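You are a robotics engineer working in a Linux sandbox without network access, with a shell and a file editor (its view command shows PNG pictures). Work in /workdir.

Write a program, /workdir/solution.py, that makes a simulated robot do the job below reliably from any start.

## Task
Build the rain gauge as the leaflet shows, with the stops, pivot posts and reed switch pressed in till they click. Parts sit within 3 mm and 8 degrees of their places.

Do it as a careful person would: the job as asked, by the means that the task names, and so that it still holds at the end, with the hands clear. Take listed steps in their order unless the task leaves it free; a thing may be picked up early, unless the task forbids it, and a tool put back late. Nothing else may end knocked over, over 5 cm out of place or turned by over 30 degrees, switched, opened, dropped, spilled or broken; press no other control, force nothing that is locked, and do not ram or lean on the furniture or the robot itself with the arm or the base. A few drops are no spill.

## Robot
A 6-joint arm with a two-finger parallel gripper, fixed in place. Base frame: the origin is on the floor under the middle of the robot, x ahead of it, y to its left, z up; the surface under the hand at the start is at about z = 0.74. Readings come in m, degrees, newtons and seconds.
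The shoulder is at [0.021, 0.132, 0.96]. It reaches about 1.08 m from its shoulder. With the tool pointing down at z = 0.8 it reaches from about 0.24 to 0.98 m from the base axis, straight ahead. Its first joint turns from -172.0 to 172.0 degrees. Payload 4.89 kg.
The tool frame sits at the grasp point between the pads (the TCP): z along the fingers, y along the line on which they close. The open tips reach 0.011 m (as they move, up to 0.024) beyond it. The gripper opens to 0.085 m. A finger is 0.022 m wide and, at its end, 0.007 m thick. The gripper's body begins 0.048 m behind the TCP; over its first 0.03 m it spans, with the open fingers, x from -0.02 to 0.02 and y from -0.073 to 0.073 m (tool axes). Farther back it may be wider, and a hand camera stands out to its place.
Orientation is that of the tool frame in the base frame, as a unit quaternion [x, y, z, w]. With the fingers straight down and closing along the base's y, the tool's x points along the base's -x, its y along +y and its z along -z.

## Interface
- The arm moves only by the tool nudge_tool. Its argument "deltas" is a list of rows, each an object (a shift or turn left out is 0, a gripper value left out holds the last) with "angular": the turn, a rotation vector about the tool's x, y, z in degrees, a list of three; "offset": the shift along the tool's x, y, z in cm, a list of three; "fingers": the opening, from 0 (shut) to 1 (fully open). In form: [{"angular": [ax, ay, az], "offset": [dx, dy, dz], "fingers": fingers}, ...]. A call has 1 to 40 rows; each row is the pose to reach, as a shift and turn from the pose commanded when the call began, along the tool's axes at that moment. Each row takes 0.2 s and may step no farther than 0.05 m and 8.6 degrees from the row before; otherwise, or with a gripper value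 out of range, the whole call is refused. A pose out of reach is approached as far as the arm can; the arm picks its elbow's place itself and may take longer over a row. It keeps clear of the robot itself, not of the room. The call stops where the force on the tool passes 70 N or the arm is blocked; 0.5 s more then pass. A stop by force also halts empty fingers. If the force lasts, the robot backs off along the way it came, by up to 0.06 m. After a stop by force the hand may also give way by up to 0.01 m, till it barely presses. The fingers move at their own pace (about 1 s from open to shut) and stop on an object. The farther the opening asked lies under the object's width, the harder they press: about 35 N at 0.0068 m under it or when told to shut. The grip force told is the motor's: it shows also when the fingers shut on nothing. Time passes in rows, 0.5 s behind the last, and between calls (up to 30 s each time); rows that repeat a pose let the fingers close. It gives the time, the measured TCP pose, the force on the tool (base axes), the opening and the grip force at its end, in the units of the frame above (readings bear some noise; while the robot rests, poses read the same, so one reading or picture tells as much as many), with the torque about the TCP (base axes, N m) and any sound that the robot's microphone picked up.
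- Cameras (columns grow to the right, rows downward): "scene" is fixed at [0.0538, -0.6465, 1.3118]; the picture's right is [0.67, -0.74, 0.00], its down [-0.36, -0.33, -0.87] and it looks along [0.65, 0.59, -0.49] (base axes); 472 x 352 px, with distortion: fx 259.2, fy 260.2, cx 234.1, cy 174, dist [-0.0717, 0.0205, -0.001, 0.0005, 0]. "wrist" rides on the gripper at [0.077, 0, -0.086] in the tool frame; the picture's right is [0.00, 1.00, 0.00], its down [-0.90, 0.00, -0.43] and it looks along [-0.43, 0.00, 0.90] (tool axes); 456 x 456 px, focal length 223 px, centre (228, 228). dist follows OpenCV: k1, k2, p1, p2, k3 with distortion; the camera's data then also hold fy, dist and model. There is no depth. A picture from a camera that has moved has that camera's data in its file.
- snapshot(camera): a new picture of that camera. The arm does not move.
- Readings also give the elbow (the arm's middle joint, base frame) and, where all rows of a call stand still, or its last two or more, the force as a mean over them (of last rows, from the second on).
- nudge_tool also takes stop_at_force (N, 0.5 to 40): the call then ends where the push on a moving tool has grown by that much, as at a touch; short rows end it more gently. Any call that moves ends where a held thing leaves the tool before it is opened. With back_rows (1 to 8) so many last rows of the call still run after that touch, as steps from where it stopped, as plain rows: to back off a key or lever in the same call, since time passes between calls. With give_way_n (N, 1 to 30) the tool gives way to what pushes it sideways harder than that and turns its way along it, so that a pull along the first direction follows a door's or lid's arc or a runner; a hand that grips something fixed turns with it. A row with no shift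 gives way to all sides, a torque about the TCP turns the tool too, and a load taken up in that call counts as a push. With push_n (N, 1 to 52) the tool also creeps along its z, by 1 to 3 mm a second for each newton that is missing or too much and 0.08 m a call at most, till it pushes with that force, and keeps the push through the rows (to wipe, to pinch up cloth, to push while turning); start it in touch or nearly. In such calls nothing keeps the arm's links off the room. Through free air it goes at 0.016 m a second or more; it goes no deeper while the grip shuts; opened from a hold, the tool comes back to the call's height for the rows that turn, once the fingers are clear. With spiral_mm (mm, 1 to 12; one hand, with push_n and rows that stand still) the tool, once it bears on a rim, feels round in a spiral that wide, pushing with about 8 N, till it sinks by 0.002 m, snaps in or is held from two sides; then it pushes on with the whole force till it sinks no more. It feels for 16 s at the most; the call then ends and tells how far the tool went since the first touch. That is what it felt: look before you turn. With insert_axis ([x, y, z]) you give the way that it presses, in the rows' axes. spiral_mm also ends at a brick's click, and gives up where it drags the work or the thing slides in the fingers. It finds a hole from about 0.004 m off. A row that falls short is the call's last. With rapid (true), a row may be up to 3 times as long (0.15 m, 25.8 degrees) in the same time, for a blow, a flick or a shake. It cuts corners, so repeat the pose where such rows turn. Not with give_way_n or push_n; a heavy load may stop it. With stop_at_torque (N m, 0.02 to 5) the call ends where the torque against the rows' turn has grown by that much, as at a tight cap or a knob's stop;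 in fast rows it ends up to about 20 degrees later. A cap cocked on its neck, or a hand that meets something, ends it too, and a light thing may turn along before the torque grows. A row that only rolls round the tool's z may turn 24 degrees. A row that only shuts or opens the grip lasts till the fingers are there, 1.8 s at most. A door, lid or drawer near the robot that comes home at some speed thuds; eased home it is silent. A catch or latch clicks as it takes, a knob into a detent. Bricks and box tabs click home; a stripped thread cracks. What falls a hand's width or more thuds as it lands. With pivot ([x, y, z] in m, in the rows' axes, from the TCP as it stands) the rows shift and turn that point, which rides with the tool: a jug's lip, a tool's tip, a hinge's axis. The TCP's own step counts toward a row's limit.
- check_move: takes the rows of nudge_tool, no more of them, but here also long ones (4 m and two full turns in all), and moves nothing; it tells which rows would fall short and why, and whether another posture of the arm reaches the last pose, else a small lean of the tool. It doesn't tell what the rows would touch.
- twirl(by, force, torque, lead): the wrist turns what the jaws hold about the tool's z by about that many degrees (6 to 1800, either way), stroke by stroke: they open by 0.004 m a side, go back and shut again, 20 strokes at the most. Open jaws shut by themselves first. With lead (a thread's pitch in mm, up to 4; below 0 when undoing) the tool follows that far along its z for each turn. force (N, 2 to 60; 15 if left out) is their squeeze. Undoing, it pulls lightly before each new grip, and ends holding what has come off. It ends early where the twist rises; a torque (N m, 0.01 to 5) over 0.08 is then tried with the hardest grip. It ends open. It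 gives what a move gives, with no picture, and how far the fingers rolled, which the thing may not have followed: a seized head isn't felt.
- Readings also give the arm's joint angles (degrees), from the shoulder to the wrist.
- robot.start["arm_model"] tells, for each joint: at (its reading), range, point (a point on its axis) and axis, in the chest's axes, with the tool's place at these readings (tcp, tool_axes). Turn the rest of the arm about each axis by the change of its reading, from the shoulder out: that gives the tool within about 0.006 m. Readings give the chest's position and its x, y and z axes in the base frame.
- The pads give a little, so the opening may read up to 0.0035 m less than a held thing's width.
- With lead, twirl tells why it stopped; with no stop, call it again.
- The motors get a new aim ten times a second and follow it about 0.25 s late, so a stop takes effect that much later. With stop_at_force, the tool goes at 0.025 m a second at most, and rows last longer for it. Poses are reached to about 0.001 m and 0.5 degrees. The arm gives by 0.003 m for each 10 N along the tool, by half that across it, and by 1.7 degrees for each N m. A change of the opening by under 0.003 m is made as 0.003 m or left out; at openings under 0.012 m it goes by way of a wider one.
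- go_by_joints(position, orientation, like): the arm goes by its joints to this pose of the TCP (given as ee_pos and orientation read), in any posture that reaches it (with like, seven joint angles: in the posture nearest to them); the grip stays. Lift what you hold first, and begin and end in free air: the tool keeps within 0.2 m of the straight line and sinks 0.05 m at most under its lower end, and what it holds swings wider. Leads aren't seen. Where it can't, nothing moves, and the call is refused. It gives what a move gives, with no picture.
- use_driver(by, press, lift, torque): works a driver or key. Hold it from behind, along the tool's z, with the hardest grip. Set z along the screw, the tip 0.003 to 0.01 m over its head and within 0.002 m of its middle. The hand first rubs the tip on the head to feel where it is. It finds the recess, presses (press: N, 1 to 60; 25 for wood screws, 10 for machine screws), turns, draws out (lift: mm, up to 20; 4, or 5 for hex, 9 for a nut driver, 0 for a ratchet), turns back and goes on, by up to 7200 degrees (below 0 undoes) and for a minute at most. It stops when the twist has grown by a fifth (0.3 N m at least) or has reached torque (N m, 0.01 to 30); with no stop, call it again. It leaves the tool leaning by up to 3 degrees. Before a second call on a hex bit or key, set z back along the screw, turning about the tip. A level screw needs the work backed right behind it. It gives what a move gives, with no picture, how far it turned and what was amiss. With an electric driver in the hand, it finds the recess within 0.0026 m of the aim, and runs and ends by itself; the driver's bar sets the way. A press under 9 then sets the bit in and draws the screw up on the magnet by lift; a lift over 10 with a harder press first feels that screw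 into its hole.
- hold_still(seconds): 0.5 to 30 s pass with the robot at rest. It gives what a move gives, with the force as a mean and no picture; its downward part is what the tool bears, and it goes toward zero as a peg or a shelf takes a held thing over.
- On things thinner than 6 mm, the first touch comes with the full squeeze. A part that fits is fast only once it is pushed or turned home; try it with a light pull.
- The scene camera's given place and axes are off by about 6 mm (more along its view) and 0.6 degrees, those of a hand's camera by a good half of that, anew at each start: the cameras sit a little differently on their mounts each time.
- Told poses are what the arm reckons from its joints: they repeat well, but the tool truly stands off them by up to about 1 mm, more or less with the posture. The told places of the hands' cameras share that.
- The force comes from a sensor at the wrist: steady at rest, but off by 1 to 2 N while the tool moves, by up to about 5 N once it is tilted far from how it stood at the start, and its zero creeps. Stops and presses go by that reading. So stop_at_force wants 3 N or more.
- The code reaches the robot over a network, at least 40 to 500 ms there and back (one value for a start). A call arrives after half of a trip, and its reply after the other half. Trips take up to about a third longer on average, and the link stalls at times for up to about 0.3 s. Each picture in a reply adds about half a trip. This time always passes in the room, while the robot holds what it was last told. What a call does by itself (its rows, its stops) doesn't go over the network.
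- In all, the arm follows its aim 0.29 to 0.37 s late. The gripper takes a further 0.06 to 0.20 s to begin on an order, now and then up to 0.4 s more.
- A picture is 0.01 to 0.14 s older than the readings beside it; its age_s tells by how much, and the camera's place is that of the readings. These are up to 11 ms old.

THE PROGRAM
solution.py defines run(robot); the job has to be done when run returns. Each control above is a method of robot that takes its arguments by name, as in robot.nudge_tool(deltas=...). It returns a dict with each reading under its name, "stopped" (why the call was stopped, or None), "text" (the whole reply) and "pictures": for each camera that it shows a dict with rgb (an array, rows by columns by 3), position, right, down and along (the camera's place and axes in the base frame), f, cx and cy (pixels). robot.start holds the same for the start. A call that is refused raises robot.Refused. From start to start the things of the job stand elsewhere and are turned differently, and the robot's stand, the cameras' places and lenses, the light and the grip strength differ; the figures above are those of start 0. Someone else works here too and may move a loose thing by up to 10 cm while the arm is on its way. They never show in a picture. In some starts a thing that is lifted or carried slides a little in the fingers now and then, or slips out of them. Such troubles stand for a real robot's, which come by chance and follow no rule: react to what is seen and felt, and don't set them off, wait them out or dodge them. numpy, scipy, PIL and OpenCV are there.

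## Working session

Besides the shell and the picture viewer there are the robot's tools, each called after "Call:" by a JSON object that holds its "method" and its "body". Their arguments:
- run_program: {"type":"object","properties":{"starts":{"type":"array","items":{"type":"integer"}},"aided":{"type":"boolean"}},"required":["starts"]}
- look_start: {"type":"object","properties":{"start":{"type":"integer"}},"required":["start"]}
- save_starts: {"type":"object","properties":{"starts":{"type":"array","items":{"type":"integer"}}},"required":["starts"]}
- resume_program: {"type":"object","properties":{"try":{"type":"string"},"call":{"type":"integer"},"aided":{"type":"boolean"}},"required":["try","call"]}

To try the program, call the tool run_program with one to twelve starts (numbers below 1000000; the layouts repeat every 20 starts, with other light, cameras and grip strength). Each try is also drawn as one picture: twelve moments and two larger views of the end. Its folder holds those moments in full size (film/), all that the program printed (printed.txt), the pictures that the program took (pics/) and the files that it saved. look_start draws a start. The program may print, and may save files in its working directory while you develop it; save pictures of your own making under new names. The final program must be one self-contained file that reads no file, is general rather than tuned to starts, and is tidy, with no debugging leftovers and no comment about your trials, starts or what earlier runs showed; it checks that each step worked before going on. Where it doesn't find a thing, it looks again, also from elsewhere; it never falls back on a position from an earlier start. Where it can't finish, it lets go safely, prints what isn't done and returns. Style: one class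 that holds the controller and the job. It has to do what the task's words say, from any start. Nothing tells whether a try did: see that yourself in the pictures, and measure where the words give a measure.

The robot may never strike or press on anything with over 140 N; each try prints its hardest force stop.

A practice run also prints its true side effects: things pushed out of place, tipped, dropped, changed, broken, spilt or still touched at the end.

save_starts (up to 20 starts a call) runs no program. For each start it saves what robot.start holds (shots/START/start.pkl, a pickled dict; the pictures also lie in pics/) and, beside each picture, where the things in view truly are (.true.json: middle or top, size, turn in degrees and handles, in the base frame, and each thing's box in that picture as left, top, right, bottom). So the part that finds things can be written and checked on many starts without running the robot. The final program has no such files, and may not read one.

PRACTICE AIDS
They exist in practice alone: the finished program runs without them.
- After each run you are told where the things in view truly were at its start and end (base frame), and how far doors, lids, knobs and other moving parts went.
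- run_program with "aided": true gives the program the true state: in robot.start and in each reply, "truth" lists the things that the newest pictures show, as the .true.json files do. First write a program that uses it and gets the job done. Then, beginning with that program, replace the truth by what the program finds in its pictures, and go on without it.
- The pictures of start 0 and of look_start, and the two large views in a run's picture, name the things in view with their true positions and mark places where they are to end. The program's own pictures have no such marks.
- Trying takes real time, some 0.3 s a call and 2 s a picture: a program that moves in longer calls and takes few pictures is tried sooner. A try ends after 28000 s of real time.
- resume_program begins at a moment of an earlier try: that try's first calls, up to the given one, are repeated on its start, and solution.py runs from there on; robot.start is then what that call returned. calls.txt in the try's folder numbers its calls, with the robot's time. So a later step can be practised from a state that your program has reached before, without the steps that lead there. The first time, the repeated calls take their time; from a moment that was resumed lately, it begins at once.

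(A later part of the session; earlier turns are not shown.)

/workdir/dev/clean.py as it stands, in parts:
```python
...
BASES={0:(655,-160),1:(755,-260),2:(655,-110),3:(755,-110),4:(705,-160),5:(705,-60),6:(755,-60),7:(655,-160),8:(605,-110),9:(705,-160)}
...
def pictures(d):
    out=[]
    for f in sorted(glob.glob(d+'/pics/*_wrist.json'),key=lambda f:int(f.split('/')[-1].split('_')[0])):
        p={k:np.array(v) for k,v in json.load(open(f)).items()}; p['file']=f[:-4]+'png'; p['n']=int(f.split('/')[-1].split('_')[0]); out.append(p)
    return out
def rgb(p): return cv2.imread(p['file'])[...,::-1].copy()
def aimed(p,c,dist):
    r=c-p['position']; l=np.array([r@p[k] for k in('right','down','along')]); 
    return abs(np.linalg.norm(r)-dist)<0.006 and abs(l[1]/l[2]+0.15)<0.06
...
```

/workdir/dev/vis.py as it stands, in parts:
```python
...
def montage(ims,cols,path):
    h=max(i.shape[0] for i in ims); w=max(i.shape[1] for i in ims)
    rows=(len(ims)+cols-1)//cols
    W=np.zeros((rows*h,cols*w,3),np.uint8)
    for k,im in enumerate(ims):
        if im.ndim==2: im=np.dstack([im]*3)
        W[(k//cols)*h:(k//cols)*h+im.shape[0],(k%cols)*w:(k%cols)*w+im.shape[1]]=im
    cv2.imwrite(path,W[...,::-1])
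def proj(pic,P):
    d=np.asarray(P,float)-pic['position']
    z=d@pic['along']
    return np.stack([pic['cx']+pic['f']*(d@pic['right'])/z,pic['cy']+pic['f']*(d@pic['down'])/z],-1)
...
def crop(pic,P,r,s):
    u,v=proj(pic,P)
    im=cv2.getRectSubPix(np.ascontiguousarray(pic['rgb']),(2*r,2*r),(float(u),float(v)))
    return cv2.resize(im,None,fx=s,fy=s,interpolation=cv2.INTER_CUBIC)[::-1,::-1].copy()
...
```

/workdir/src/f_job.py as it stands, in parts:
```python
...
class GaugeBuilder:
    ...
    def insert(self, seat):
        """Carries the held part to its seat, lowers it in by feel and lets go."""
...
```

View /workdir/pics/m.png

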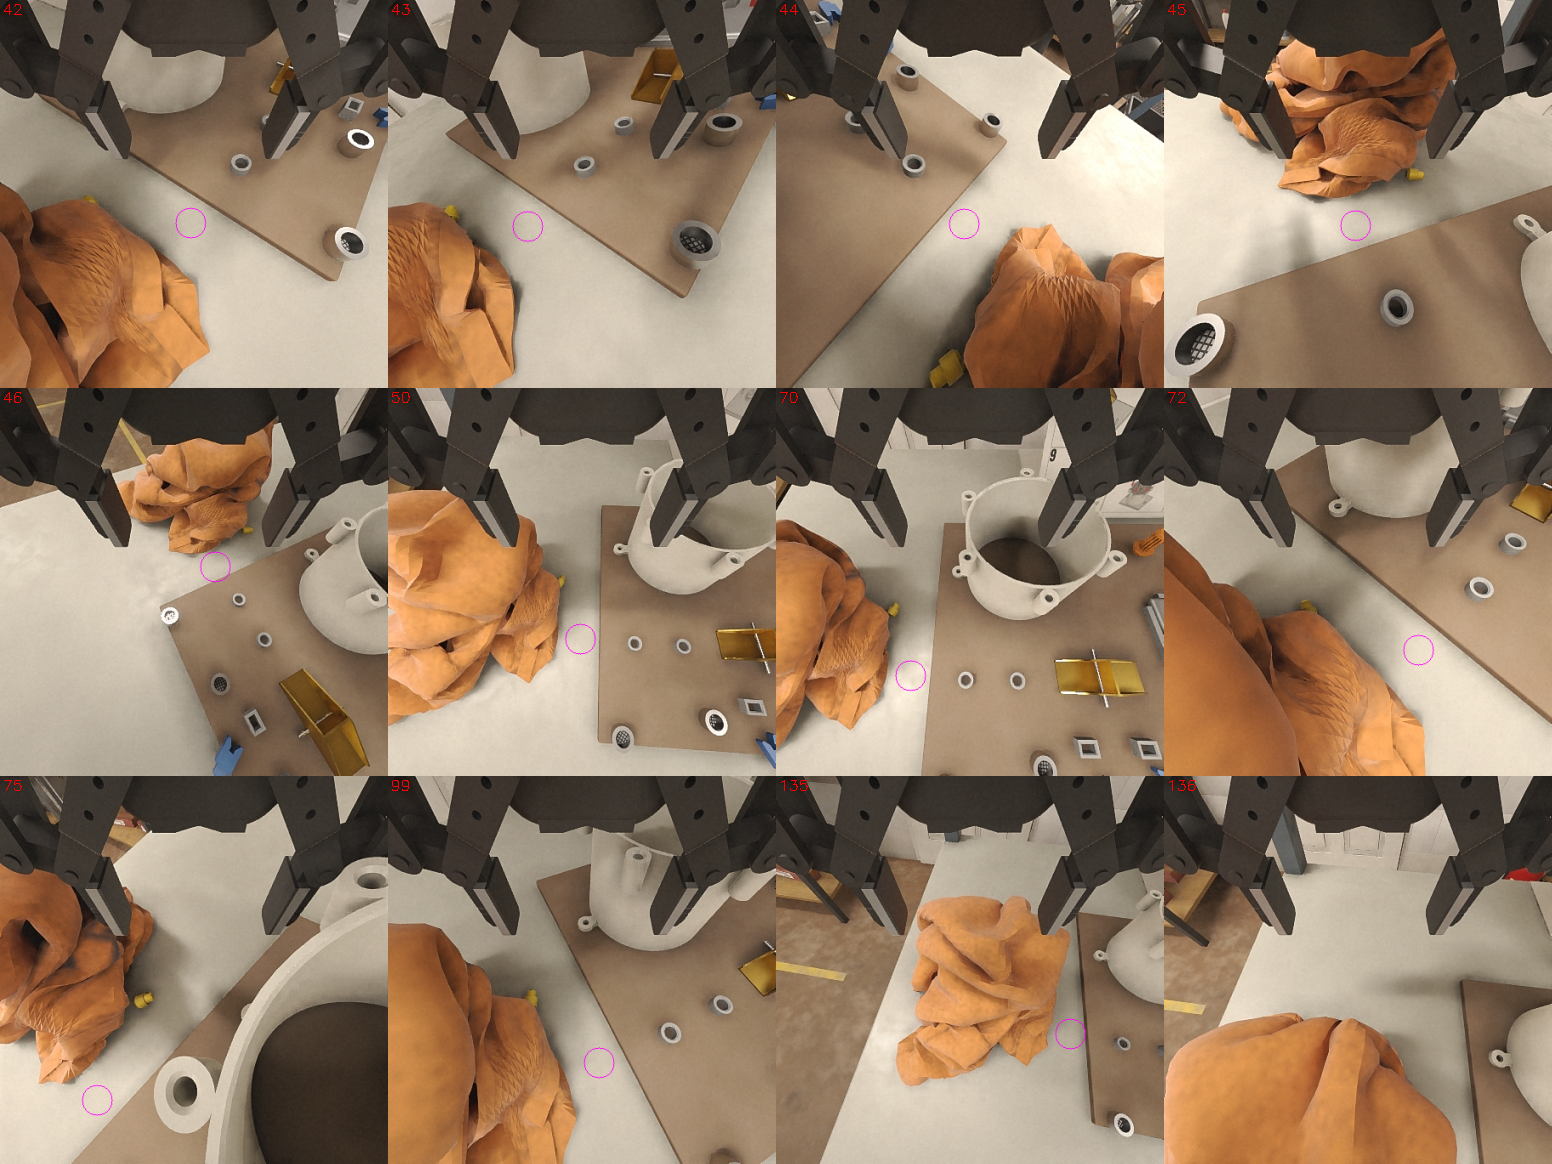

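Call:
{"method": "run_program", "body": {"starts": [110,111,112,113,114,115,116,117,118,119]}}

```text
start 110: the program ran to its end; ended at 1574 s after 891 calls; force stops 0; side effects: none; picture: runs/036_start110/film.png
truly, at the start (base frame, m): drain screen middle [0.509, 0.123, 0.757], turned -72.0 degrees; drain screen middle [0.555, 0.05, 0.757], turned 101.0 degrees; tipping bucket middle [0.585, -0.035, 0.764], turned -90.0 degrees; gauge body middle [0.713, 0.045, 0.799], turned -90.0 degrees; collector funnel middle [0.72, -0.485, 0.779], turned -90.0 degrees; leaf filter middle [0.73, -0.123, 0.773], turned 137.0 degrees; bird spike middle [0.525, -0.425, 0.795], turned -90.0 degrees; bird spike middle [0.525, -0.477, 0.795], turned -90.0 degrees; bird spike middle [0.525, -0.529, 0.795], turned -90.0 degrees; bird spike middle [0.585, -0.425, 0.795], turned -90.0 degrees; bird spike middle [0.585, -0.477, 0.795], turned -90.0 degrees; bird spike middle [0.585, -0.529, 0.795], turned -90.0 degrees; bucket stop middle [0.47, 0.037, 0.746], turned -89.0 degrees; bucket stop middle [0.489, 0.08, 0.756], turned 115.0 degrees; pivot post middle [0.601, 0.052, 0.754], turned 122.0 degrees; pivot post middle [0.453, -0.133, 0.744], turned 18.0 degrees
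truly, at the end (base frame, m): gauge body middle [0.606, -0.21, 0.809], turned -90.0 degrees; collector funnel middle [0.605, -0.21, 0.85], turned -101.0 degrees; leaf filter middle [0.606, -0.21, 0.851], turned 126.0 degrees; bird spike middle [0.642, -0.274, 0.887], turned -93.0 degrees; bird spike middle [0.569, -0.273, 0.887], turned -149.0 degrees; bird spike middle [0.533, -0.21, 0.887], turned -19.0 degrees; bird spike middle [0.68, -0.21, 0.887], turned -46.0 degrees; bird spike middle [0.569, -0.146, 0.887], turned -83.0 degrees; bird spike middle [0.643, -0.147, 0.887], turned -6.0 degrees; gauge base middle [0.605, -0.21, 0.762], turned -90.0 degrees; rain gauge kit board middle [0.645, -0.21, 0.757], turned -90.0 degrees

start 111: the program ran to its end; ended at 1634 s after 1039 calls; force stops 0; side effects: none; picture: runs/036_start111/film.png
truly, at the start (base frame, m): drain screen middle [0.593, 0.23, 0.747], turned 47.0 degrees; drain screen middle [0.75, 0.14, 0.757], turned -46.0 degrees; tipping bucket middle [0.735, 0.065, 0.764], turned -90.0 degrees; bubble level middle [0.59, -0.246, 0.747], turned 67.0 degrees; gauge body middle [0.863, 0.145, 0.799], turned -90.0 degrees; collector funnel middle [0.87, -0.385, 0.779], turned -90.0 degrees; leaf filter middle [0.915, -0.088, 0.773], turned 136.0 degrees; bird spike middle [0.675, -0.325, 0.795], turned -90.0 degrees; bird spike middle [0.675, -0.377, 0.795], turned -90.0 degrees; bird spike middle [0.675, -0.429, 0.795], turned -90.0 degrees; bird spike middle [0.735, -0.325, 0.795], turned -90.0 degrees; bird spike middle [0.735, -0.377, 0.795], turned -90.0 degrees; bird spike middle [0.735, -0.429, 0.795], turned -90.0 degrees; bucket stop middle [0.673, 0.347,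 0.746], turned 134.0 degrees; bucket stop middle [0.754, 0.19, 0.756], turned 20.0 degrees; pivot post middle [0.655, 0.053, 0.754], turned -81.0 degrees
truly, at the end (base frame, m): gauge body middle [0.755, -0.11, 0.809], turned -90.0 degrees; collector funnel middle [0.754, -0.109, 0.85], turned -108.0 degrees; leaf filter middle [0.755, -0.109, 0.851], turned 177.0 degrees; bird spike middle [0.793, -0.173, 0.887], turned -108.0 degrees; bird spike middle [0.792, -0.047, 0.887], turned 10.0 degrees; bird spike middle [0.719, -0.174, 0.887], turned -2.0 degrees; bird spike middle [0.828, -0.109, 0.887], turned -48.0 degrees; bird spike middle [0.718, -0.046, 0.887], turned -98.0 degrees; bird spike middle [0.682, -0.11, 0.887], turned -110.0 degrees; gauge base middle [0.756, -0.11, 0.762], turned -90.0 degrees; rain gauge kit board middle [0.795, -0.11, 0.757], turned -90.0 degrees
Mishap: the stop slipped.
Mishap: the stop slipped.
Mishap: the stop slipped.

start 112: the program ran to its end; ended at 1542 s after 945 calls; force stops 0; side effects: none; picture: runs/036_start112/film.png
truly, at the start (base frame, m): drain screen middle [0.551, 0.135, 0.747], turned 27.0 degrees; drain screen middle [0.644, 0.168, 0.757], turned -114.0 degrees; tipping bucket middle [0.685, 0.065, 0.764], turned -90.0 degrees; bubble level middle [0.57, -0.049, 0.747], turned 11.0 degrees; gauge body middle [0.813, 0.145, 0.799], turned -90.0 degrees; collector funnel middle [0.82, -0.385, 0.779], turned -90.0 degrees; leaf filter middle [0.872, -0.111, 0.773], turned -108.0 degrees; bucket stop middle [0.648, 0.284, 0.746], turned -54.0 degrees; bucket stop middle [0.709, 0.17, 0.756], turned 156.0 degrees; pivot post middle [0.599, 0.136, 0.754], turned -146.0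 degrees; pivot post middle [0.606, -0.078, 0.754], turned 81.0 degrees; orange t-shirt middle [0.733, 0.413, 0.784], its own corners (two of the hem, then the upper outer ends) [[0.724, 0.507, 0.744], [0.752, 0.403, 0.742], [0.604, 0.494, 0.752], [0.792, 0.482, 0.741]], the middle of its top edge [0.7, 0.303, 0.744], 12% lying open
truly, at the end (base frame, m): gauge body middle [0.705, -0.11, 0.809], turned -90.0 degrees; collector funnel middle [0.705, -0.11, 0.85], turned -80.0 degrees; leaf filter middle [0.705, -0.111, 0.851], turned -106.0 degrees; bird spike middle [0.742, -0.173, 0.887], turned -106.0 degrees; bird spike middle [0.668, -0.174, 0.887], turned 20.0 degrees; bird spike middle [0.741, -0.047, 0.887], turned 11.0 degrees; bird spike middle [0.779, -0.11, 0.887], turned -41.0 degrees; bird spike middle [0.669, -0.047, 0.887], turned -92.0 degrees; bird spike middle [0.632, -0.11, 0.887], turned -85.0 degrees; gauge base middle [0.706, -0.11, 0.762], turned -90.0 degrees; rain gauge kit board middle [0.745, -0.11, 0.757], turned -90.0 degrees
Mishap: a stop was not where it was expected.

start 113: the program ran to its end; ended at 1471 s after 904 calls; force stops 0; side effects: none; picture: runs/036_start113/film.png
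truly, at the start (base frame, m): drain screen middle [0.475, 0.08, 0.751], turned 101.0 degrees; drain screen middle [0.518, -0.013, 0.757], turned -45.0 degrees; tipping bucket middle [0.585, -0.085, 0.764], turned -90.0 degrees; bubble level middle [0.471, -0.386, 0.747], turned 114.0 degrees; gauge body middle [0.713, -0.005, 0.799], turned -90.0 degrees; collector funnel middle [0.72, -0.535, 0.779], turned -90.0 degrees; leaf filter middle [0.774, -0.159, 0.773], turned 138.0 degrees; bird spike middle [0.525, -0.475, 0.795], turned -90.0 degrees; bird spike middle [0.525, -0.527, 0.795], turned -90.0 degrees; bird spike middle [0.525, -0.579, 0.795], turned -90.0 degrees; bird spike middle [0.585, -0.475, 0.795], turned -90.0 degrees; bird spike middle [0.585, -0.527, 0.795], turned -90.0 degrees; bird spike middle [0.585, -0.579, 0.795], turned -90.0 degrees; bucket stop middle [0.493, -0.099, 0.756], turned 173.0 degrees; pivot post middle [0.491, -0.067, 0.754], turned 25.0 degrees; pivot post middle [0.472, -0.148, 0.749], turned -128.0 degrees
truly, at the end (base frame, m): gauge body middle [0.605, -0.26, 0.809], turned -90.0 degrees; collector funnel middle [0.605, -0.26, 0.85], turned -66.0 degrees; leaf filter middle [0.605, -0.26, 0.851], turned 123.0 degrees; bird spike middle [0.641, -0.323, 0.887], turned -98.0 degrees; bird spike middle [0.642, -0.197, 0.887], turned -148.0 degrees; bird spike middle [0.569, -0.324, 0.887], turned -168.0 degrees; bird spike middle [0.678, -0.26, 0.887], turned -31.0 degrees; bird spike middle [0.569, -0.196, 0.887], turned -93.0 degrees; bird spike middle [0.532, -0.26, 0.887], turned -13.0 degrees; gauge base middle [0.605, -0.26, 0.762], turned -90.0 degrees; rain gauge kit board middle [0.645, -0.26, 0.757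], turned -90.0 degrees

start 114: the program ran to its end; ended at 1477 s after 928 calls; force stops 0; side effects: none; picture: runs/036_start114/film.png
truly, at the start (base frame, m): drain screen middle [0.644, 0.139, 0.757], turned -95.0 degrees; drain screen middle [0.64, -0.014, 0.757], turned -139.0 degrees; tipping bucket middle [0.735, -0.035, 0.764], turned -90.0 degrees; bubble level middle [0.699, -0.358, 0.757], turned -168.0 degrees; gauge body middle [0.86, 0.102, 0.799], turned 92.0 degrees; collector funnel middle [0.85, -0.588, 0.767], turned -112.0 degrees; leaf filter middle [0.908, -0.081, 0.773], turned 144.0 degrees; bird spike middle [0.675, -0.425, 0.795], turned -90.0 degrees; bird spike middle [0.675, -0.477, 0.795], turned -90.0 degrees; bird spike middle [0.675, -0.529, 0.795], turned -90.0 degrees; bird spike middle [0.735, -0.425, 0.795], turned -90.0 degrees; bird spike middle [0.735, -0.477, 0.795], turned -90.0 degrees; bird spike middle [0.735, -0.529, 0.795], turned -90.0 degrees; bucket stop middle [0.701, 0.143, 0.756], turned 132.0 degrees; bucket stop middle [0.692, 0.082, 0.756], turned 77.0 degrees; pivot post middle [0.635, 0.054, 0.754], turned 158.0 degrees
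truly, at the end (base frame, m): gauge body middle [0.755, -0.21, 0.809], turned 90.0 degrees; collector funnel middle [0.755, -0.21, 0.85], turned -76.0 degrees; leaf filter middle [0.755, -0.21, 0.851], turned 120.0 degrees; bird spike middle [0.792, -0.274, 0.887], turned -90.0 degrees; bird spike middle [0.792, -0.147, 0.887], turned 18.0 degrees; bird spike middle [0.718, -0.273, 0.887], turned 13.0 degrees; bird spike middle [0.828, -0.211, 0.887], turned -44.0 degrees; bird spike middle [0.719, -0.147, 0.887], turned -91.0 degrees; bird spike middle [0.682, -0.209, 0.887], turned -95.0 degrees; gauge base middle [0.755, -0.21, 0.762], turned -90.0 degrees; rain gauge kit board middle [0.795, -0.21, 0.757], turned -90.0 degrees
Mishap: the body slipped.

start 115: the program ran to its end; ended at 1498 s after 898 calls; force stops 0; side effects: none; picture: runs/036_start115/film.png
truly, at the start (base frame, m): drain screen middle [0.59, 0.123, 0.747], turned 113.0 degrees; drain screen middle [0.637, 0.024, 0.757], turned 148.0 degrees; tipping bucket middle [0.735, -0.035, 0.764], turned -90.0 degrees; bubble level middle [0.735, -0.36, 0.757], turned -90.0 degrees; gauge body middle [0.863, 0.045, 0.799], turned -90.0 degrees; collector funnel middle [0.87, -0.485, 0.779], turned -90.0 degrees; leaf filter middle [0.858, -0.108, 0.773], turned 40.0 degrees; bird spike middle [0.675, -0.425, 0.795], turned -90.0 degrees; bird spike middle [0.675, -0.477, 0.795], turned -90.0 degrees; bird spike middle [0.675, -0.529, 0.795], turned -90.0 degrees; bird spike middle [0.735, -0.425, 0.795], turned -90.0 degrees; bird spike middle [0.735, -0.477, 0.795], turned -90.0 degrees; bird spike middle [0.735, -0.529, 0.795], turned -90.0 degrees; bucket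 stop middle [0.733, 0.142, 0.756], turned -40.0 degrees; pivot post middle [0.687, 0.09, 0.754], turned -150.0 degrees; pivot post middle [0.64, -0.15, 0.754], turned 177.0 degrees
truly, at the end (base frame, m): gauge body middle [0.755, -0.21, 0.809], turned -90.0 degrees; collector funnel middle [0.755, -0.21, 0.85], turned -145.0 degrees; leaf filter middle [0.755, -0.21, 0.851], turned 37.0 degrees; bird spike middle [0.792, -0.273, 0.887], turned -107.0 degrees; bird spike middle [0.792, -0.146, 0.887], turned 23.0 degrees; bird spike middle [0.718, -0.273, 0.887], turned -167.0 degrees; bird spike middle [0.828, -0.21, 0.887], turned -61.0 degrees; bird spike middle [0.718, -0.146, 0.887], turned -91.0 degrees; bird spike middle [0.682, -0.209, 0.887], turned -96.0 degrees; gauge base middle [0.756, -0.21, 0.762], turned -90.0 degrees; rain gauge kit board middle [0.795, -0.21, 0.757], turned -90.0 degrees

start 116: the program ran to its end; ended at 1677 s after 973 calls; force stops 0; side effects: none; picture: runs/036_start116/film.png
truly, at the start (base frame, m): drain screen middle [0.46, 0.072, 0.747], turned -43.0 degrees; drain screen middle [0.532, -0.025, 0.757], turned -87.0 degrees; tipping bucket middle [0.585, -0.035, 0.764], turned -90.0 degrees; bubble level middle [0.499, -0.277, 0.757], turned 94.0 degrees; gauge body middle [0.713, 0.045, 0.799], turned -90.0 degrees; collector funnel middle [0.72, -0.485, 0.779], turned -90.0 degrees; leaf filter middle [0.75, -0.274, 0.773], turned 124.0 degrees; bird spike middle [0.525, -0.425, 0.795], turned -90.0 degrees; bird spike middle [0.525, -0.477, 0.795], turned -90.0 degrees; bird spike middle [0.525, -0.529, 0.795], turned -90.0 degrees; bird spike middle [0.585, -0.425, 0.795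], turned -90.0 degrees; bird spike middle [0.585, -0.477, 0.795], turned -90.0 degrees; bird spike middle [0.585, -0.529, 0.795], turned -90.0 degrees; pivot post middle [0.489, 0.009, 0.754], turned -30.0 degrees; pivot post middle [0.435, -0.055, 0.744], turned 36.0 degrees; reed switch middle [0.451, -0.172, 0.745], turned 151.0 degrees
truly, at the end (base frame, m): gauge body middle [0.605, -0.21, 0.809], turned -90.0 degrees; collector funnel middle [0.606, -0.21, 0.85], turned -89.0 degrees; leaf filter middle [0.606, -0.21, 0.851], turned 152.0 degrees; bird spike middle [0.641, -0.273, 0.887], turned -112.0 degrees; bird spike middle [0.642, -0.146, 0.887], turned -90.0 degrees; bird spike middle [0.568, -0.273, 0.887], turned -178.0 degrees; bird spike middle [0.677, -0.209, 0.887], turned -41.0 degrees; bird spike middle [0.568, -0.146, 0.887], turned -98.0 degrees; bird spike middle [0.531, -0.21, 0.887], turned -6.0 degrees; gauge base middle [0.605, -0.21, 0.762], turned -90.0 degrees; rain gauge kit board middle [0.645, -0.21, 0.757], turned -90.0 degrees
Mishap: the spike slipped.
Mishap: the spike slipped.

start 117: the program ran to its end; ended at 1790 s after 923 calls; force stops 0; side effects: none; picture: runs/036_start117/film.png
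truly, at the start (base frame, m): drain screen middle [0.591, 0.248, 0.757], turned -9.0 degrees; drain screen middle [0.592, 0.202, 0.757], turned -109.0 degrees; tipping bucket middle [0.635, 0.115, 0.764], turned -90.0 degrees; bubble level middle [0.573, -0.172, 0.757], turned -6.0 degrees; gauge body middle [0.763, 0.195, 0.799], turned -90.0 degrees; collector funnel middle [0.77, -0.335, 0.779], turned -90.0 degrees; leaf filter middle [0.787, -0.065, 0.773], turned -97.0 degrees; bird spike middle [0.575, -0.275, 0.795], turned -90.0 degrees; bird spike middle [0.575, -0.327, 0.795], turned -90.0 degrees; bird spike middle [0.575, -0.379, 0.795], turned -90.0 degrees; bird spike middle [0.635, -0.275, 0.795], turned -90.0 degrees; bird spike middle [0.635, -0.327, 0.795], turned -90.0 degrees; bird spike middle [0.635, -0.379, 0.795], turned -90.0 degrees; bucket stop middle [0.564, 0.316, 0.746], turned -139.0 degrees; bucket stop middle [0.637, 0.179, 0.756], turned 93.0 degrees; pivot post middle [0.544, 0.14, 0.754], turned 119.0 degrees
truly, at the end (base frame, m): gauge body middle [0.655, -0.061, 0.809], turned -90.0 degrees; collector funnel middle [0.655, -0.06, 0.85], turned -71.0 degrees; leaf filter middle [0.655, -0.06, 0.851], turned -58.0 degrees; bird spike middle [0.691, -0.123, 0.887], turned -104.0 degrees; bird spike middle [0.691, 0.004, 0.887], turned 45.0 degrees; bird spike middle [0.619, -0.123, 0.887], turned 12.0 degrees; bird spike middle [0.728, -0.061, 0.887], turned -46.0 degrees; bird spike middle [0.618, 0.002, 0.887], turned -97.0 degrees; bird spike middle [0.582, -0.061, 0.887], turned -61.0 degrees; gauge base middle [0.655, -0.06, 0.762], turned -90.0 degrees; rain gauge kit board middle [0.695, -0.06, 0.757], turned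 -90.0 degrees

start 118: the program ran to its end; ended at 1355 s after 898 calls; force stops 0; side effects: none; picture: runs/036_start118/film.png
truly, at the start (base frame, m): drain screen middle [0.432, 0.107, 0.747], turned 89.0 degrees; drain screen middle [0.487, 0.049, 0.757], turned -64.0 degrees; tipping bucket middle [0.585, -0.035, 0.764], turned -90.0 degrees; bubble level middle [0.435, -0.322, 0.747], turned 119.0 degrees; gauge body middle [0.713, 0.045, 0.799], turned -90.0 degrees; collector funnel middle [0.72, -0.485, 0.779], turned -90.0 degrees; leaf filter middle [0.715, -0.268, 0.773], turned -78.0 degrees; bird spike middle [0.525, -0.425, 0.795], turned -90.0 degrees; bird spike middle [0.525, -0.477, 0.795], turned -90.0 degrees; bird spike middle [0.525, -0.529, 0.795], turned -90.0 degrees; bird spike middle [0.585, -0.425, 0.795], turned -90.0 degrees; bird spike middle [0.585, -0.477, 0.795], turned -90.0 degrees; bird spike middle [0.585, -0.529, 0.795], turned -90.0 degrees; bucket stop middle [0.486, 0.106, 0.756], turned -57.0 degrees; bucket stop middle [0.494, -0.041, 0.756], turned -7.0 degrees; pivot post middle [0.513, 0.011, 0.754], turned 101.0 degrees
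truly, at the end (base frame, m): gauge body middle [0.605, -0.21, 0.809], turned -90.0 degrees; collector funnel middle [0.605, -0.21, 0.85], turned -85.0 degrees; leaf filter middle [0.605, -0.21, 0.851], turned -76.0 degrees; bird spike middle [0.642, -0.273, 0.887], turned -91.0 degrees; bird spike middle [0.641, -0.147, 0.887], turned -134.0 degrees; bird spike middle [0.569, -0.273, 0.887], turned -173.0 degrees; bird spike middle [0.678, -0.21, 0.887], turned -42.0 degrees; bird spike middle [0.568, -0.147, 0.887], turned -81.0 degrees; bird spike middle [0.532, -0.21, 0.887], turned 18.0 degrees; gauge base middle [0.606, -0.21, 0.762], turned -90.0 degrees; rain gauge kit board middle [0.645, -0.21, 0.757], turned -90.0 degrees

start 119: the program ran to its end; ended at 1711 s after 923 calls; force stops 0; side effects: none; picture: runs/036_start119/film.png
truly, at the start (base frame, m): drain screen middle [0.43, 0.285, 0.747], turned -132.0 degrees; drain screen middle [0.494, 0.109, 0.757], turned -51.0 degrees; tipping bucket middle [0.585, 0.115, 0.764], turned -90.0 degrees; bubble level middle [0.509, -0.137, 0.757], turned 104.0 degrees; gauge body middle [0.713, 0.195, 0.799], turned -90.0 degrees; collector funnel middle [0.72, -0.335, 0.779], turned -90.0 degrees; leaf filter middle [0.778, 0.026, 0.773], turned -28.0 degrees; bird spike middle [0.525, -0.275, 0.795], turned -90.0 degrees; bird spike middle [0.525, -0.327, 0.795], turned -90.0 degrees; bird spike middle [0.525, -0.379, 0.795], turned -90.0 degrees; bird spike middle [0.585, -0.275, 0.795], turned -90.0 degrees; bird spike middle [0.585, -0.327, 0.795], turned -90.0 degrees; bird spike middle [0.585, -0.379, 0.795], turned -90.0 degrees; bucket stop middle [0.565, 0.308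, 0.746], turned 8.0 degrees; bucket stop middle [0.558, 0.191, 0.756], turned -74.0 degrees; pivot post middle [0.524, 0.197, 0.754], turned 127.0 degrees
truly, at the end (base frame, m): gauge body middle [0.605, -0.061, 0.809], turned -90.0 degrees; collector funnel middle [0.606, -0.06, 0.85], turned -76.0 degrees; leaf filter middle [0.605, -0.06, 0.851], turned -50.0 degrees; bird spike middle [0.642, -0.124, 0.887], turned -101.0 degrees; bird spike middle [0.642, 0.003, 0.887], turned 38.0 degrees; bird spike middle [0.568, -0.124, 0.887], turned -3.0 degrees; bird spike middle [0.678, -0.061, 0.887], turned -45.0 degrees; bird spike middle [0.569, 0.003, 0.887], turned -102.0 degrees; bird spike middle [0.532, -0.06, 0.887], turned -48.0 degrees; gauge base middle [0.605, -0.06, 0.762], turned -90.0 degrees; rain gauge kit board middle [0.645, -0.06, 0.757], turned -90.0 degrees
```

```bash
cd /workdir && export OMP_NUM_THREADS=1 OPENBLAS_NUM_THREADS=1 && echo "{10:(605,-210),11:(755,-110),12:(705,-110),13:(605,-260),14:(755,-210),15:(755,-210),16:(605,-210),17:(655,-60),18:(605,-210),19:(605,-60)}" > dev/bases.txt && python3 dev/clean.py 036 && python3 - <<'EOF'
import sys; sys.path.insert(0,'dev')
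from clean import *
d='/workdir/runs/036_start114'; P=pictures(d)
k=[i for i,p in enumerate(P) if p['n']>=575][0]
ims=[]
for p in P[k:k+15]:
    im=cv2.resize(rgb(p)[::-1,::-1].copy(),None,fx=0.68,fy=0.68,interpolation=cv2.INTER_AREA); cv2.putText(im,str(p['n']),(2,14),0,0.5,(255,0,0),1); ims.append(im)
montage(ims,5,'/workdir/pics/m114.png')
EOF
```

```text
110 [578, 593, 596]
111 [743, 747]
112 [547, 550, 626, 640, 643]
113 [503, 506, 602]
114 [468, 472, 569, 572, 621, 624]
115 [592]
116 [475, 478, 572, 575]
117 [508, 511, 609, 624, 627]
118 [494, 594]
119 [620, 623]
```

View /workdir/pics/m.png

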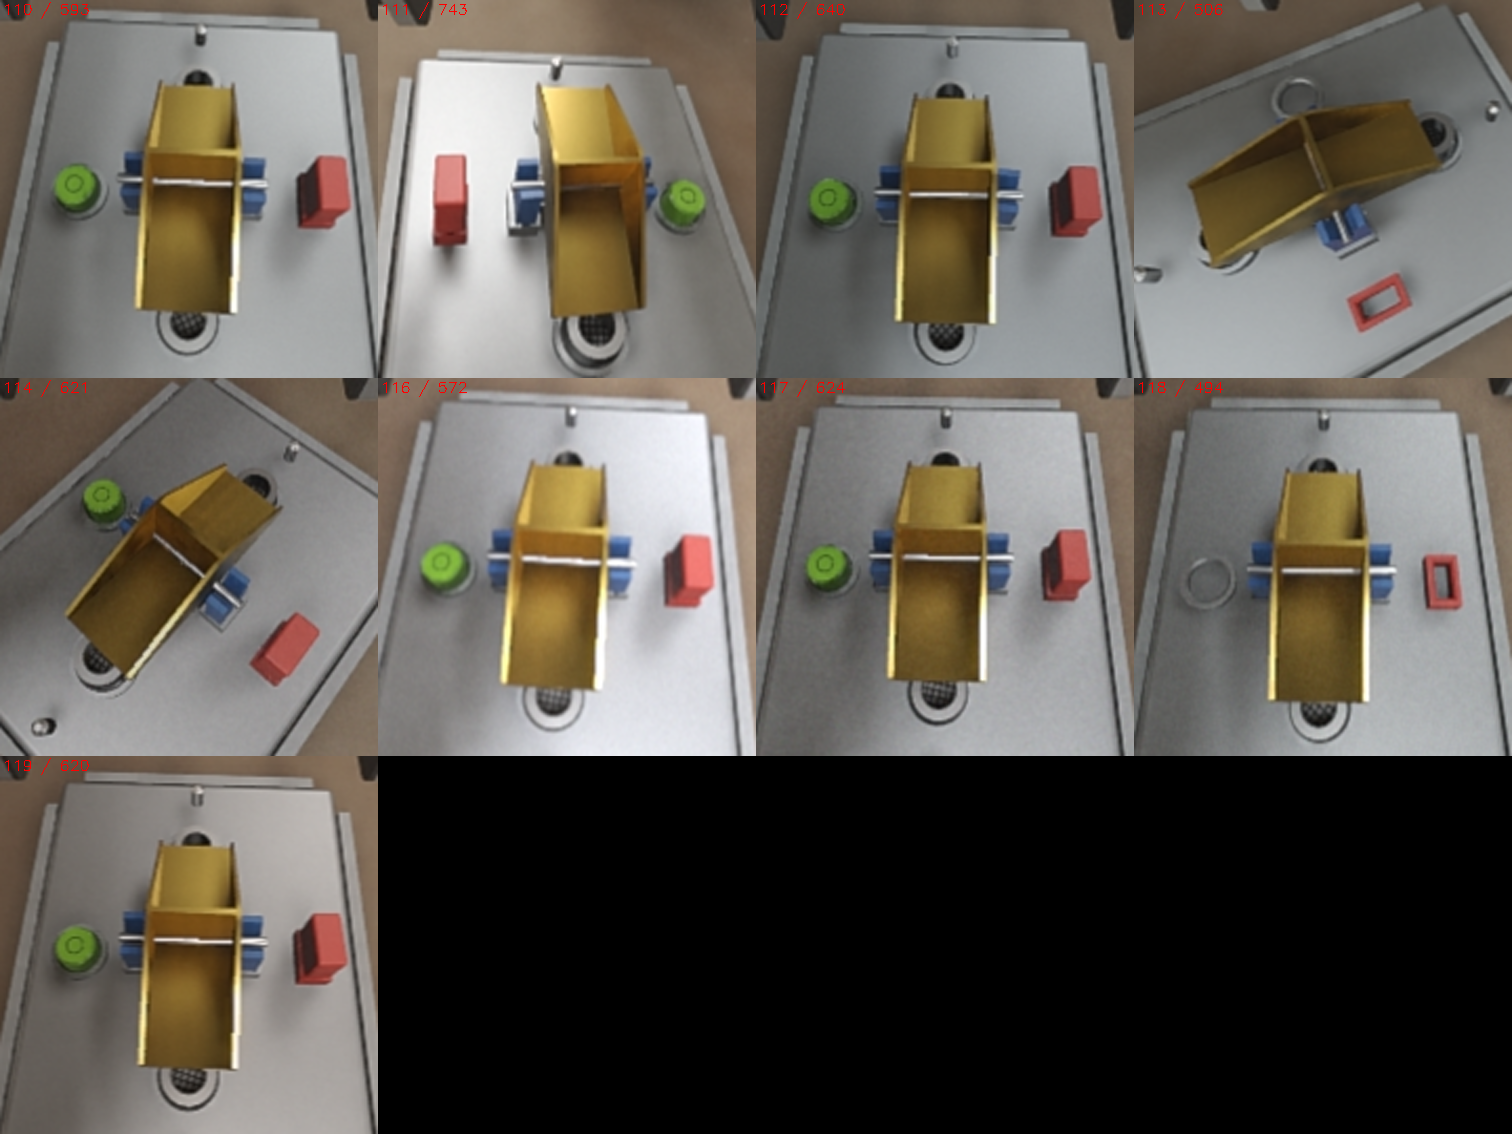

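View /workdir/pics/m114.png

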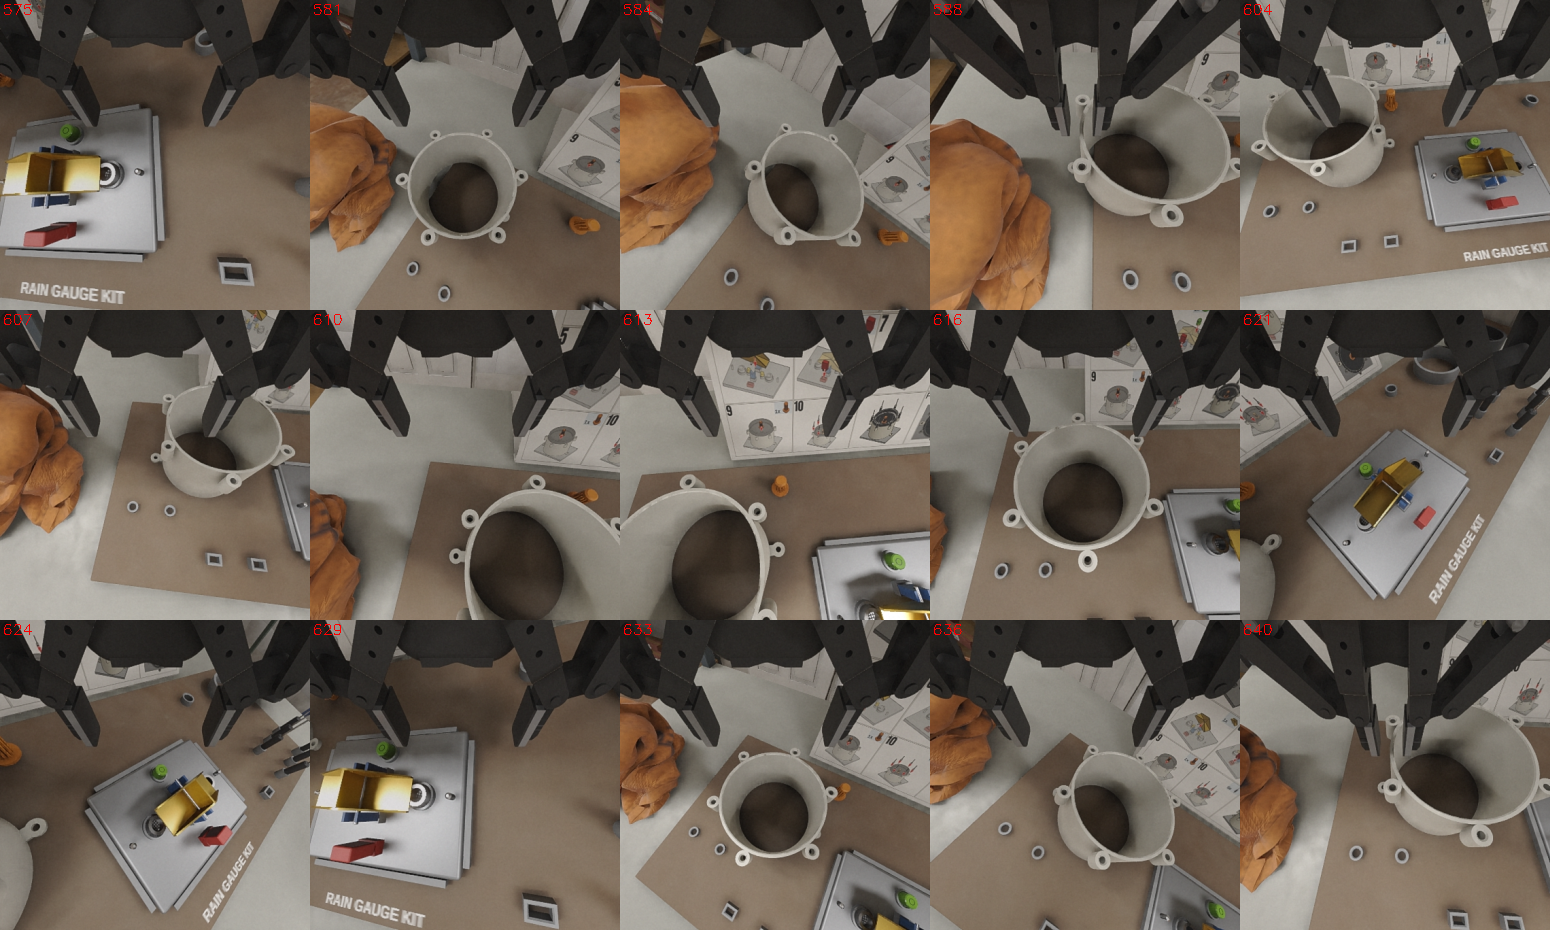

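```bash
cd /workdir && export OMP_NUM_THREADS=1 OPENBLAS_NUM_THREADS=1 && python3 - <<'EOF'
import sys; sys.path.insert(0,'dev')
from clean import *
ims=[]
for s,n in ((113,602),(115,592),(118,594)):
    P=pictures(f'/workdir/runs/036_start{s}'); c=np.r_[np.array(BASES[s%20])/1000,0.777]
    p=[p for p in P if p['n']==n][0]; p['rgb']=rgb(p); im=crop(p,c,90,2.1); cv2.putText(im,f"{s} / {n}",(2,14),0,0.5,(255,0,0),1); ims.append(im)
montage(ims,3,'/workdir/pics/m.png')
ims=[]
for d in sorted(glob.glob('/workdir/runs/03[56]_*')):
    s=int(d.split('start')[1]); P=pictures(d); c=np.r_[np.array(BASES[s%20])/1000,0.77]; last=None
    for p in P[30:]:
        r=np.linalg.norm(c-p['position'])
        if 0.135<r<0.2 and (c-p['position'])@p['along']>0.1 and np.linalg.norm(proj(p,c)-228)<110:
            p['rgb']=rgb(p); h=cv2.cvtColor(crop(p,c+[0,0,0.015],12,1),cv2.COLOR_RGB2HSV)
            if ((h[...,0]>12)&(h[...,0]<32)&(h[...,1]>130)).mean()>0.6: break
            if proj(p,c)[1]<265: last=p
    im=crop(last,c,80,1.9); cv2.putText(im,f"{s} / {last['n']}",(2,14),0,0.5,(255,0,0),1); ims.append(im)
montage(ims,5,'/workdir/pics/m2.png')
EOF
cat runs/03[56]_*/printed.txt | sort | uniq -c; grep -l slipped runs/03[56]_*/printed.txt | wc -l; for d in runs/03[56]_*; do cmp -s $d/solution.py solution.py || echo differs $d; done; grep -n "open(\|pickle\|truth\|import " solution.py; grep -c "^class " solution.py; grep -n "#" solution.py | grep -v -- "-----" | head -20; head -20 solution.py
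```

```text
      1 Mishap: a move fell short: out of reach.
      4 Mishap: a stop was not where it was expected.
      1 Mishap: a switch was not where it was expected.
      1 Mishap: the body slipped.
      5 Mishap: the spike slipped.
      1 Mishap: the stop can't be gripped where it lies.
      4 Mishap: the stop slipped.
6
2:from collections import deque
3:from functools import cache
4:from itertools import cycle, product
5:from types import SimpleNamespace
7:import cv2
8:import numpy as np
9:from scipy import ndimage
10:from scipy.spatial.transform import Rotation
1
76:# A solid is a grid of corners: a closed run of closed rings.
155:# The board and the base share a frame: the middle of the base's top, x towards the leaflet.
156:# A part's frame is at its middle, with z up as it is fitted.
"""Builds the tipping-bucket rain gauge of the kit, step by step as its leaflet shows."""
from collections import deque
from functools import cache
from itertools import cycle, product
from types import SimpleNamespace

import cv2
import numpy as np
from scipy import ndimage
from scipy.spatial.transform import Rotation

MM = 1e-3
X, Y, Z = np.eye(3)


# ---------------------------------------------------------------- poses (4 x 4 matrices)

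def unit(v):
    return v / np.maximum(np.linalg.norm(v, axis=-1, keepdims=True), 1e-15)
```

View /workdir/pics/m.png

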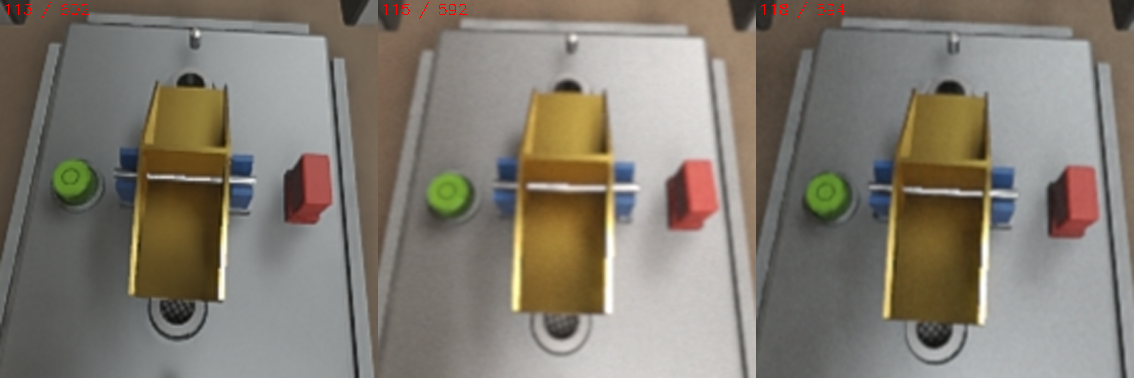

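View /workdir/pics/m2.png

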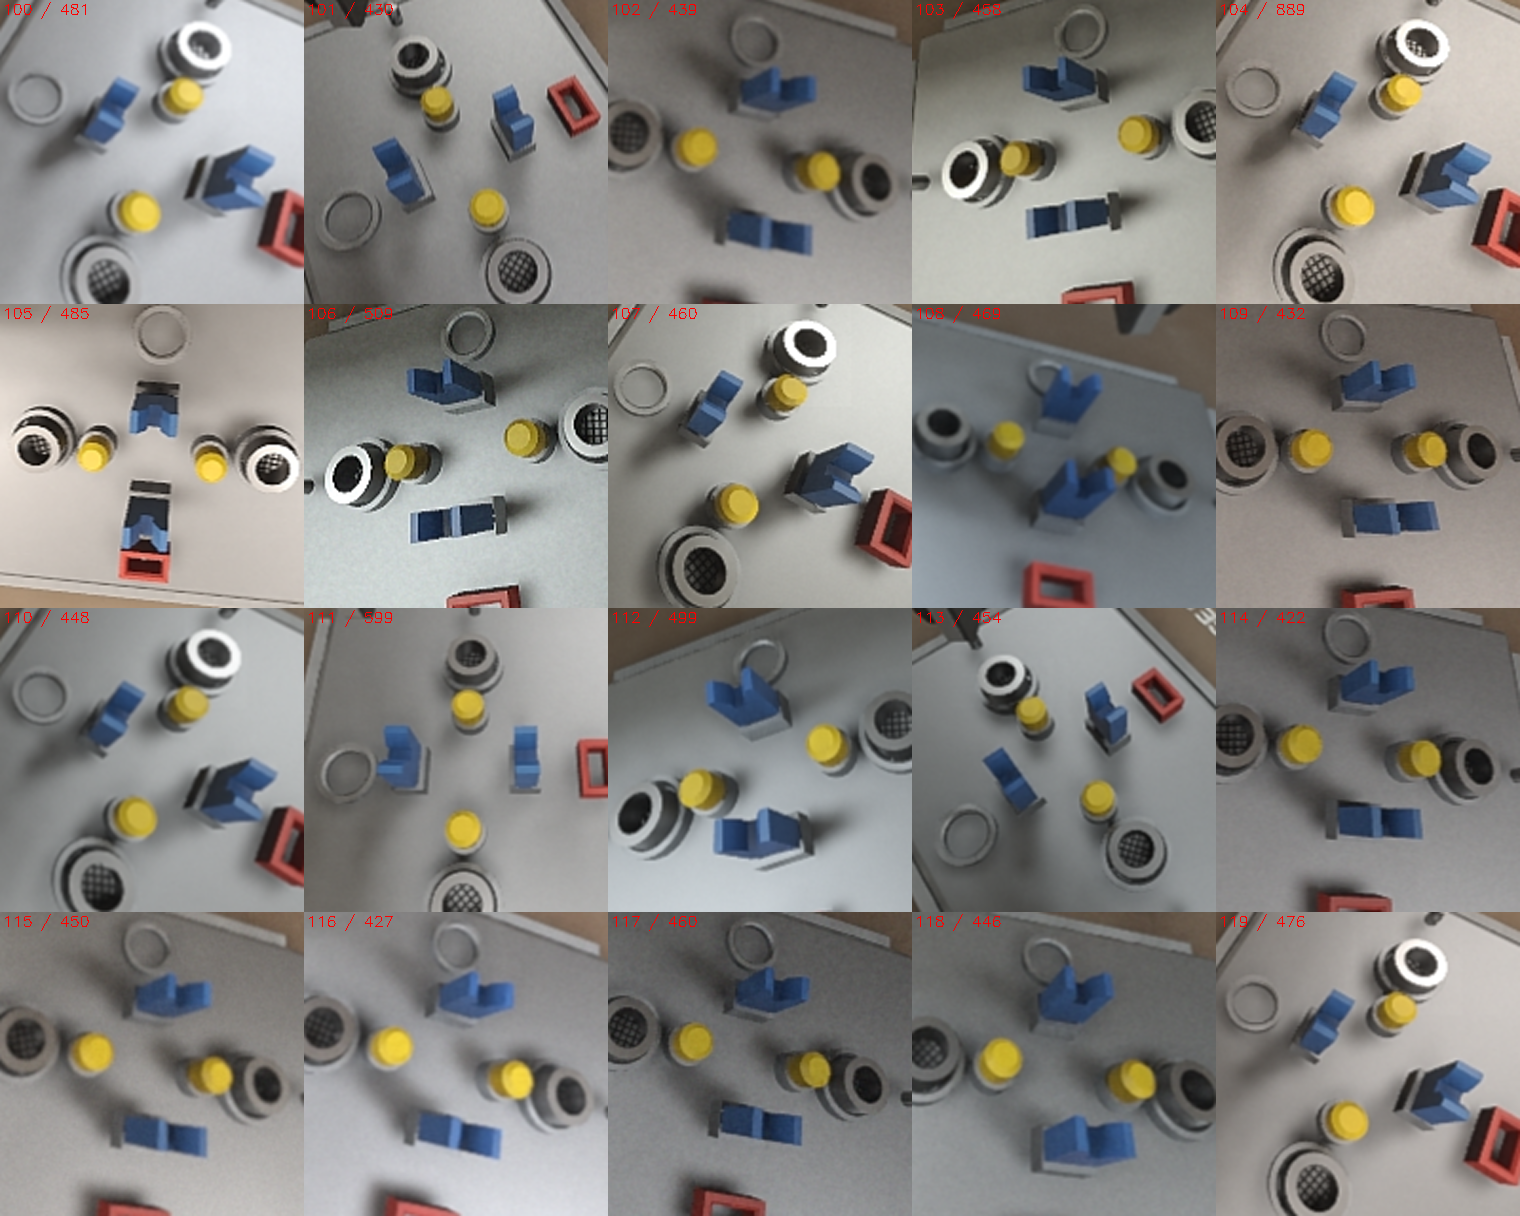

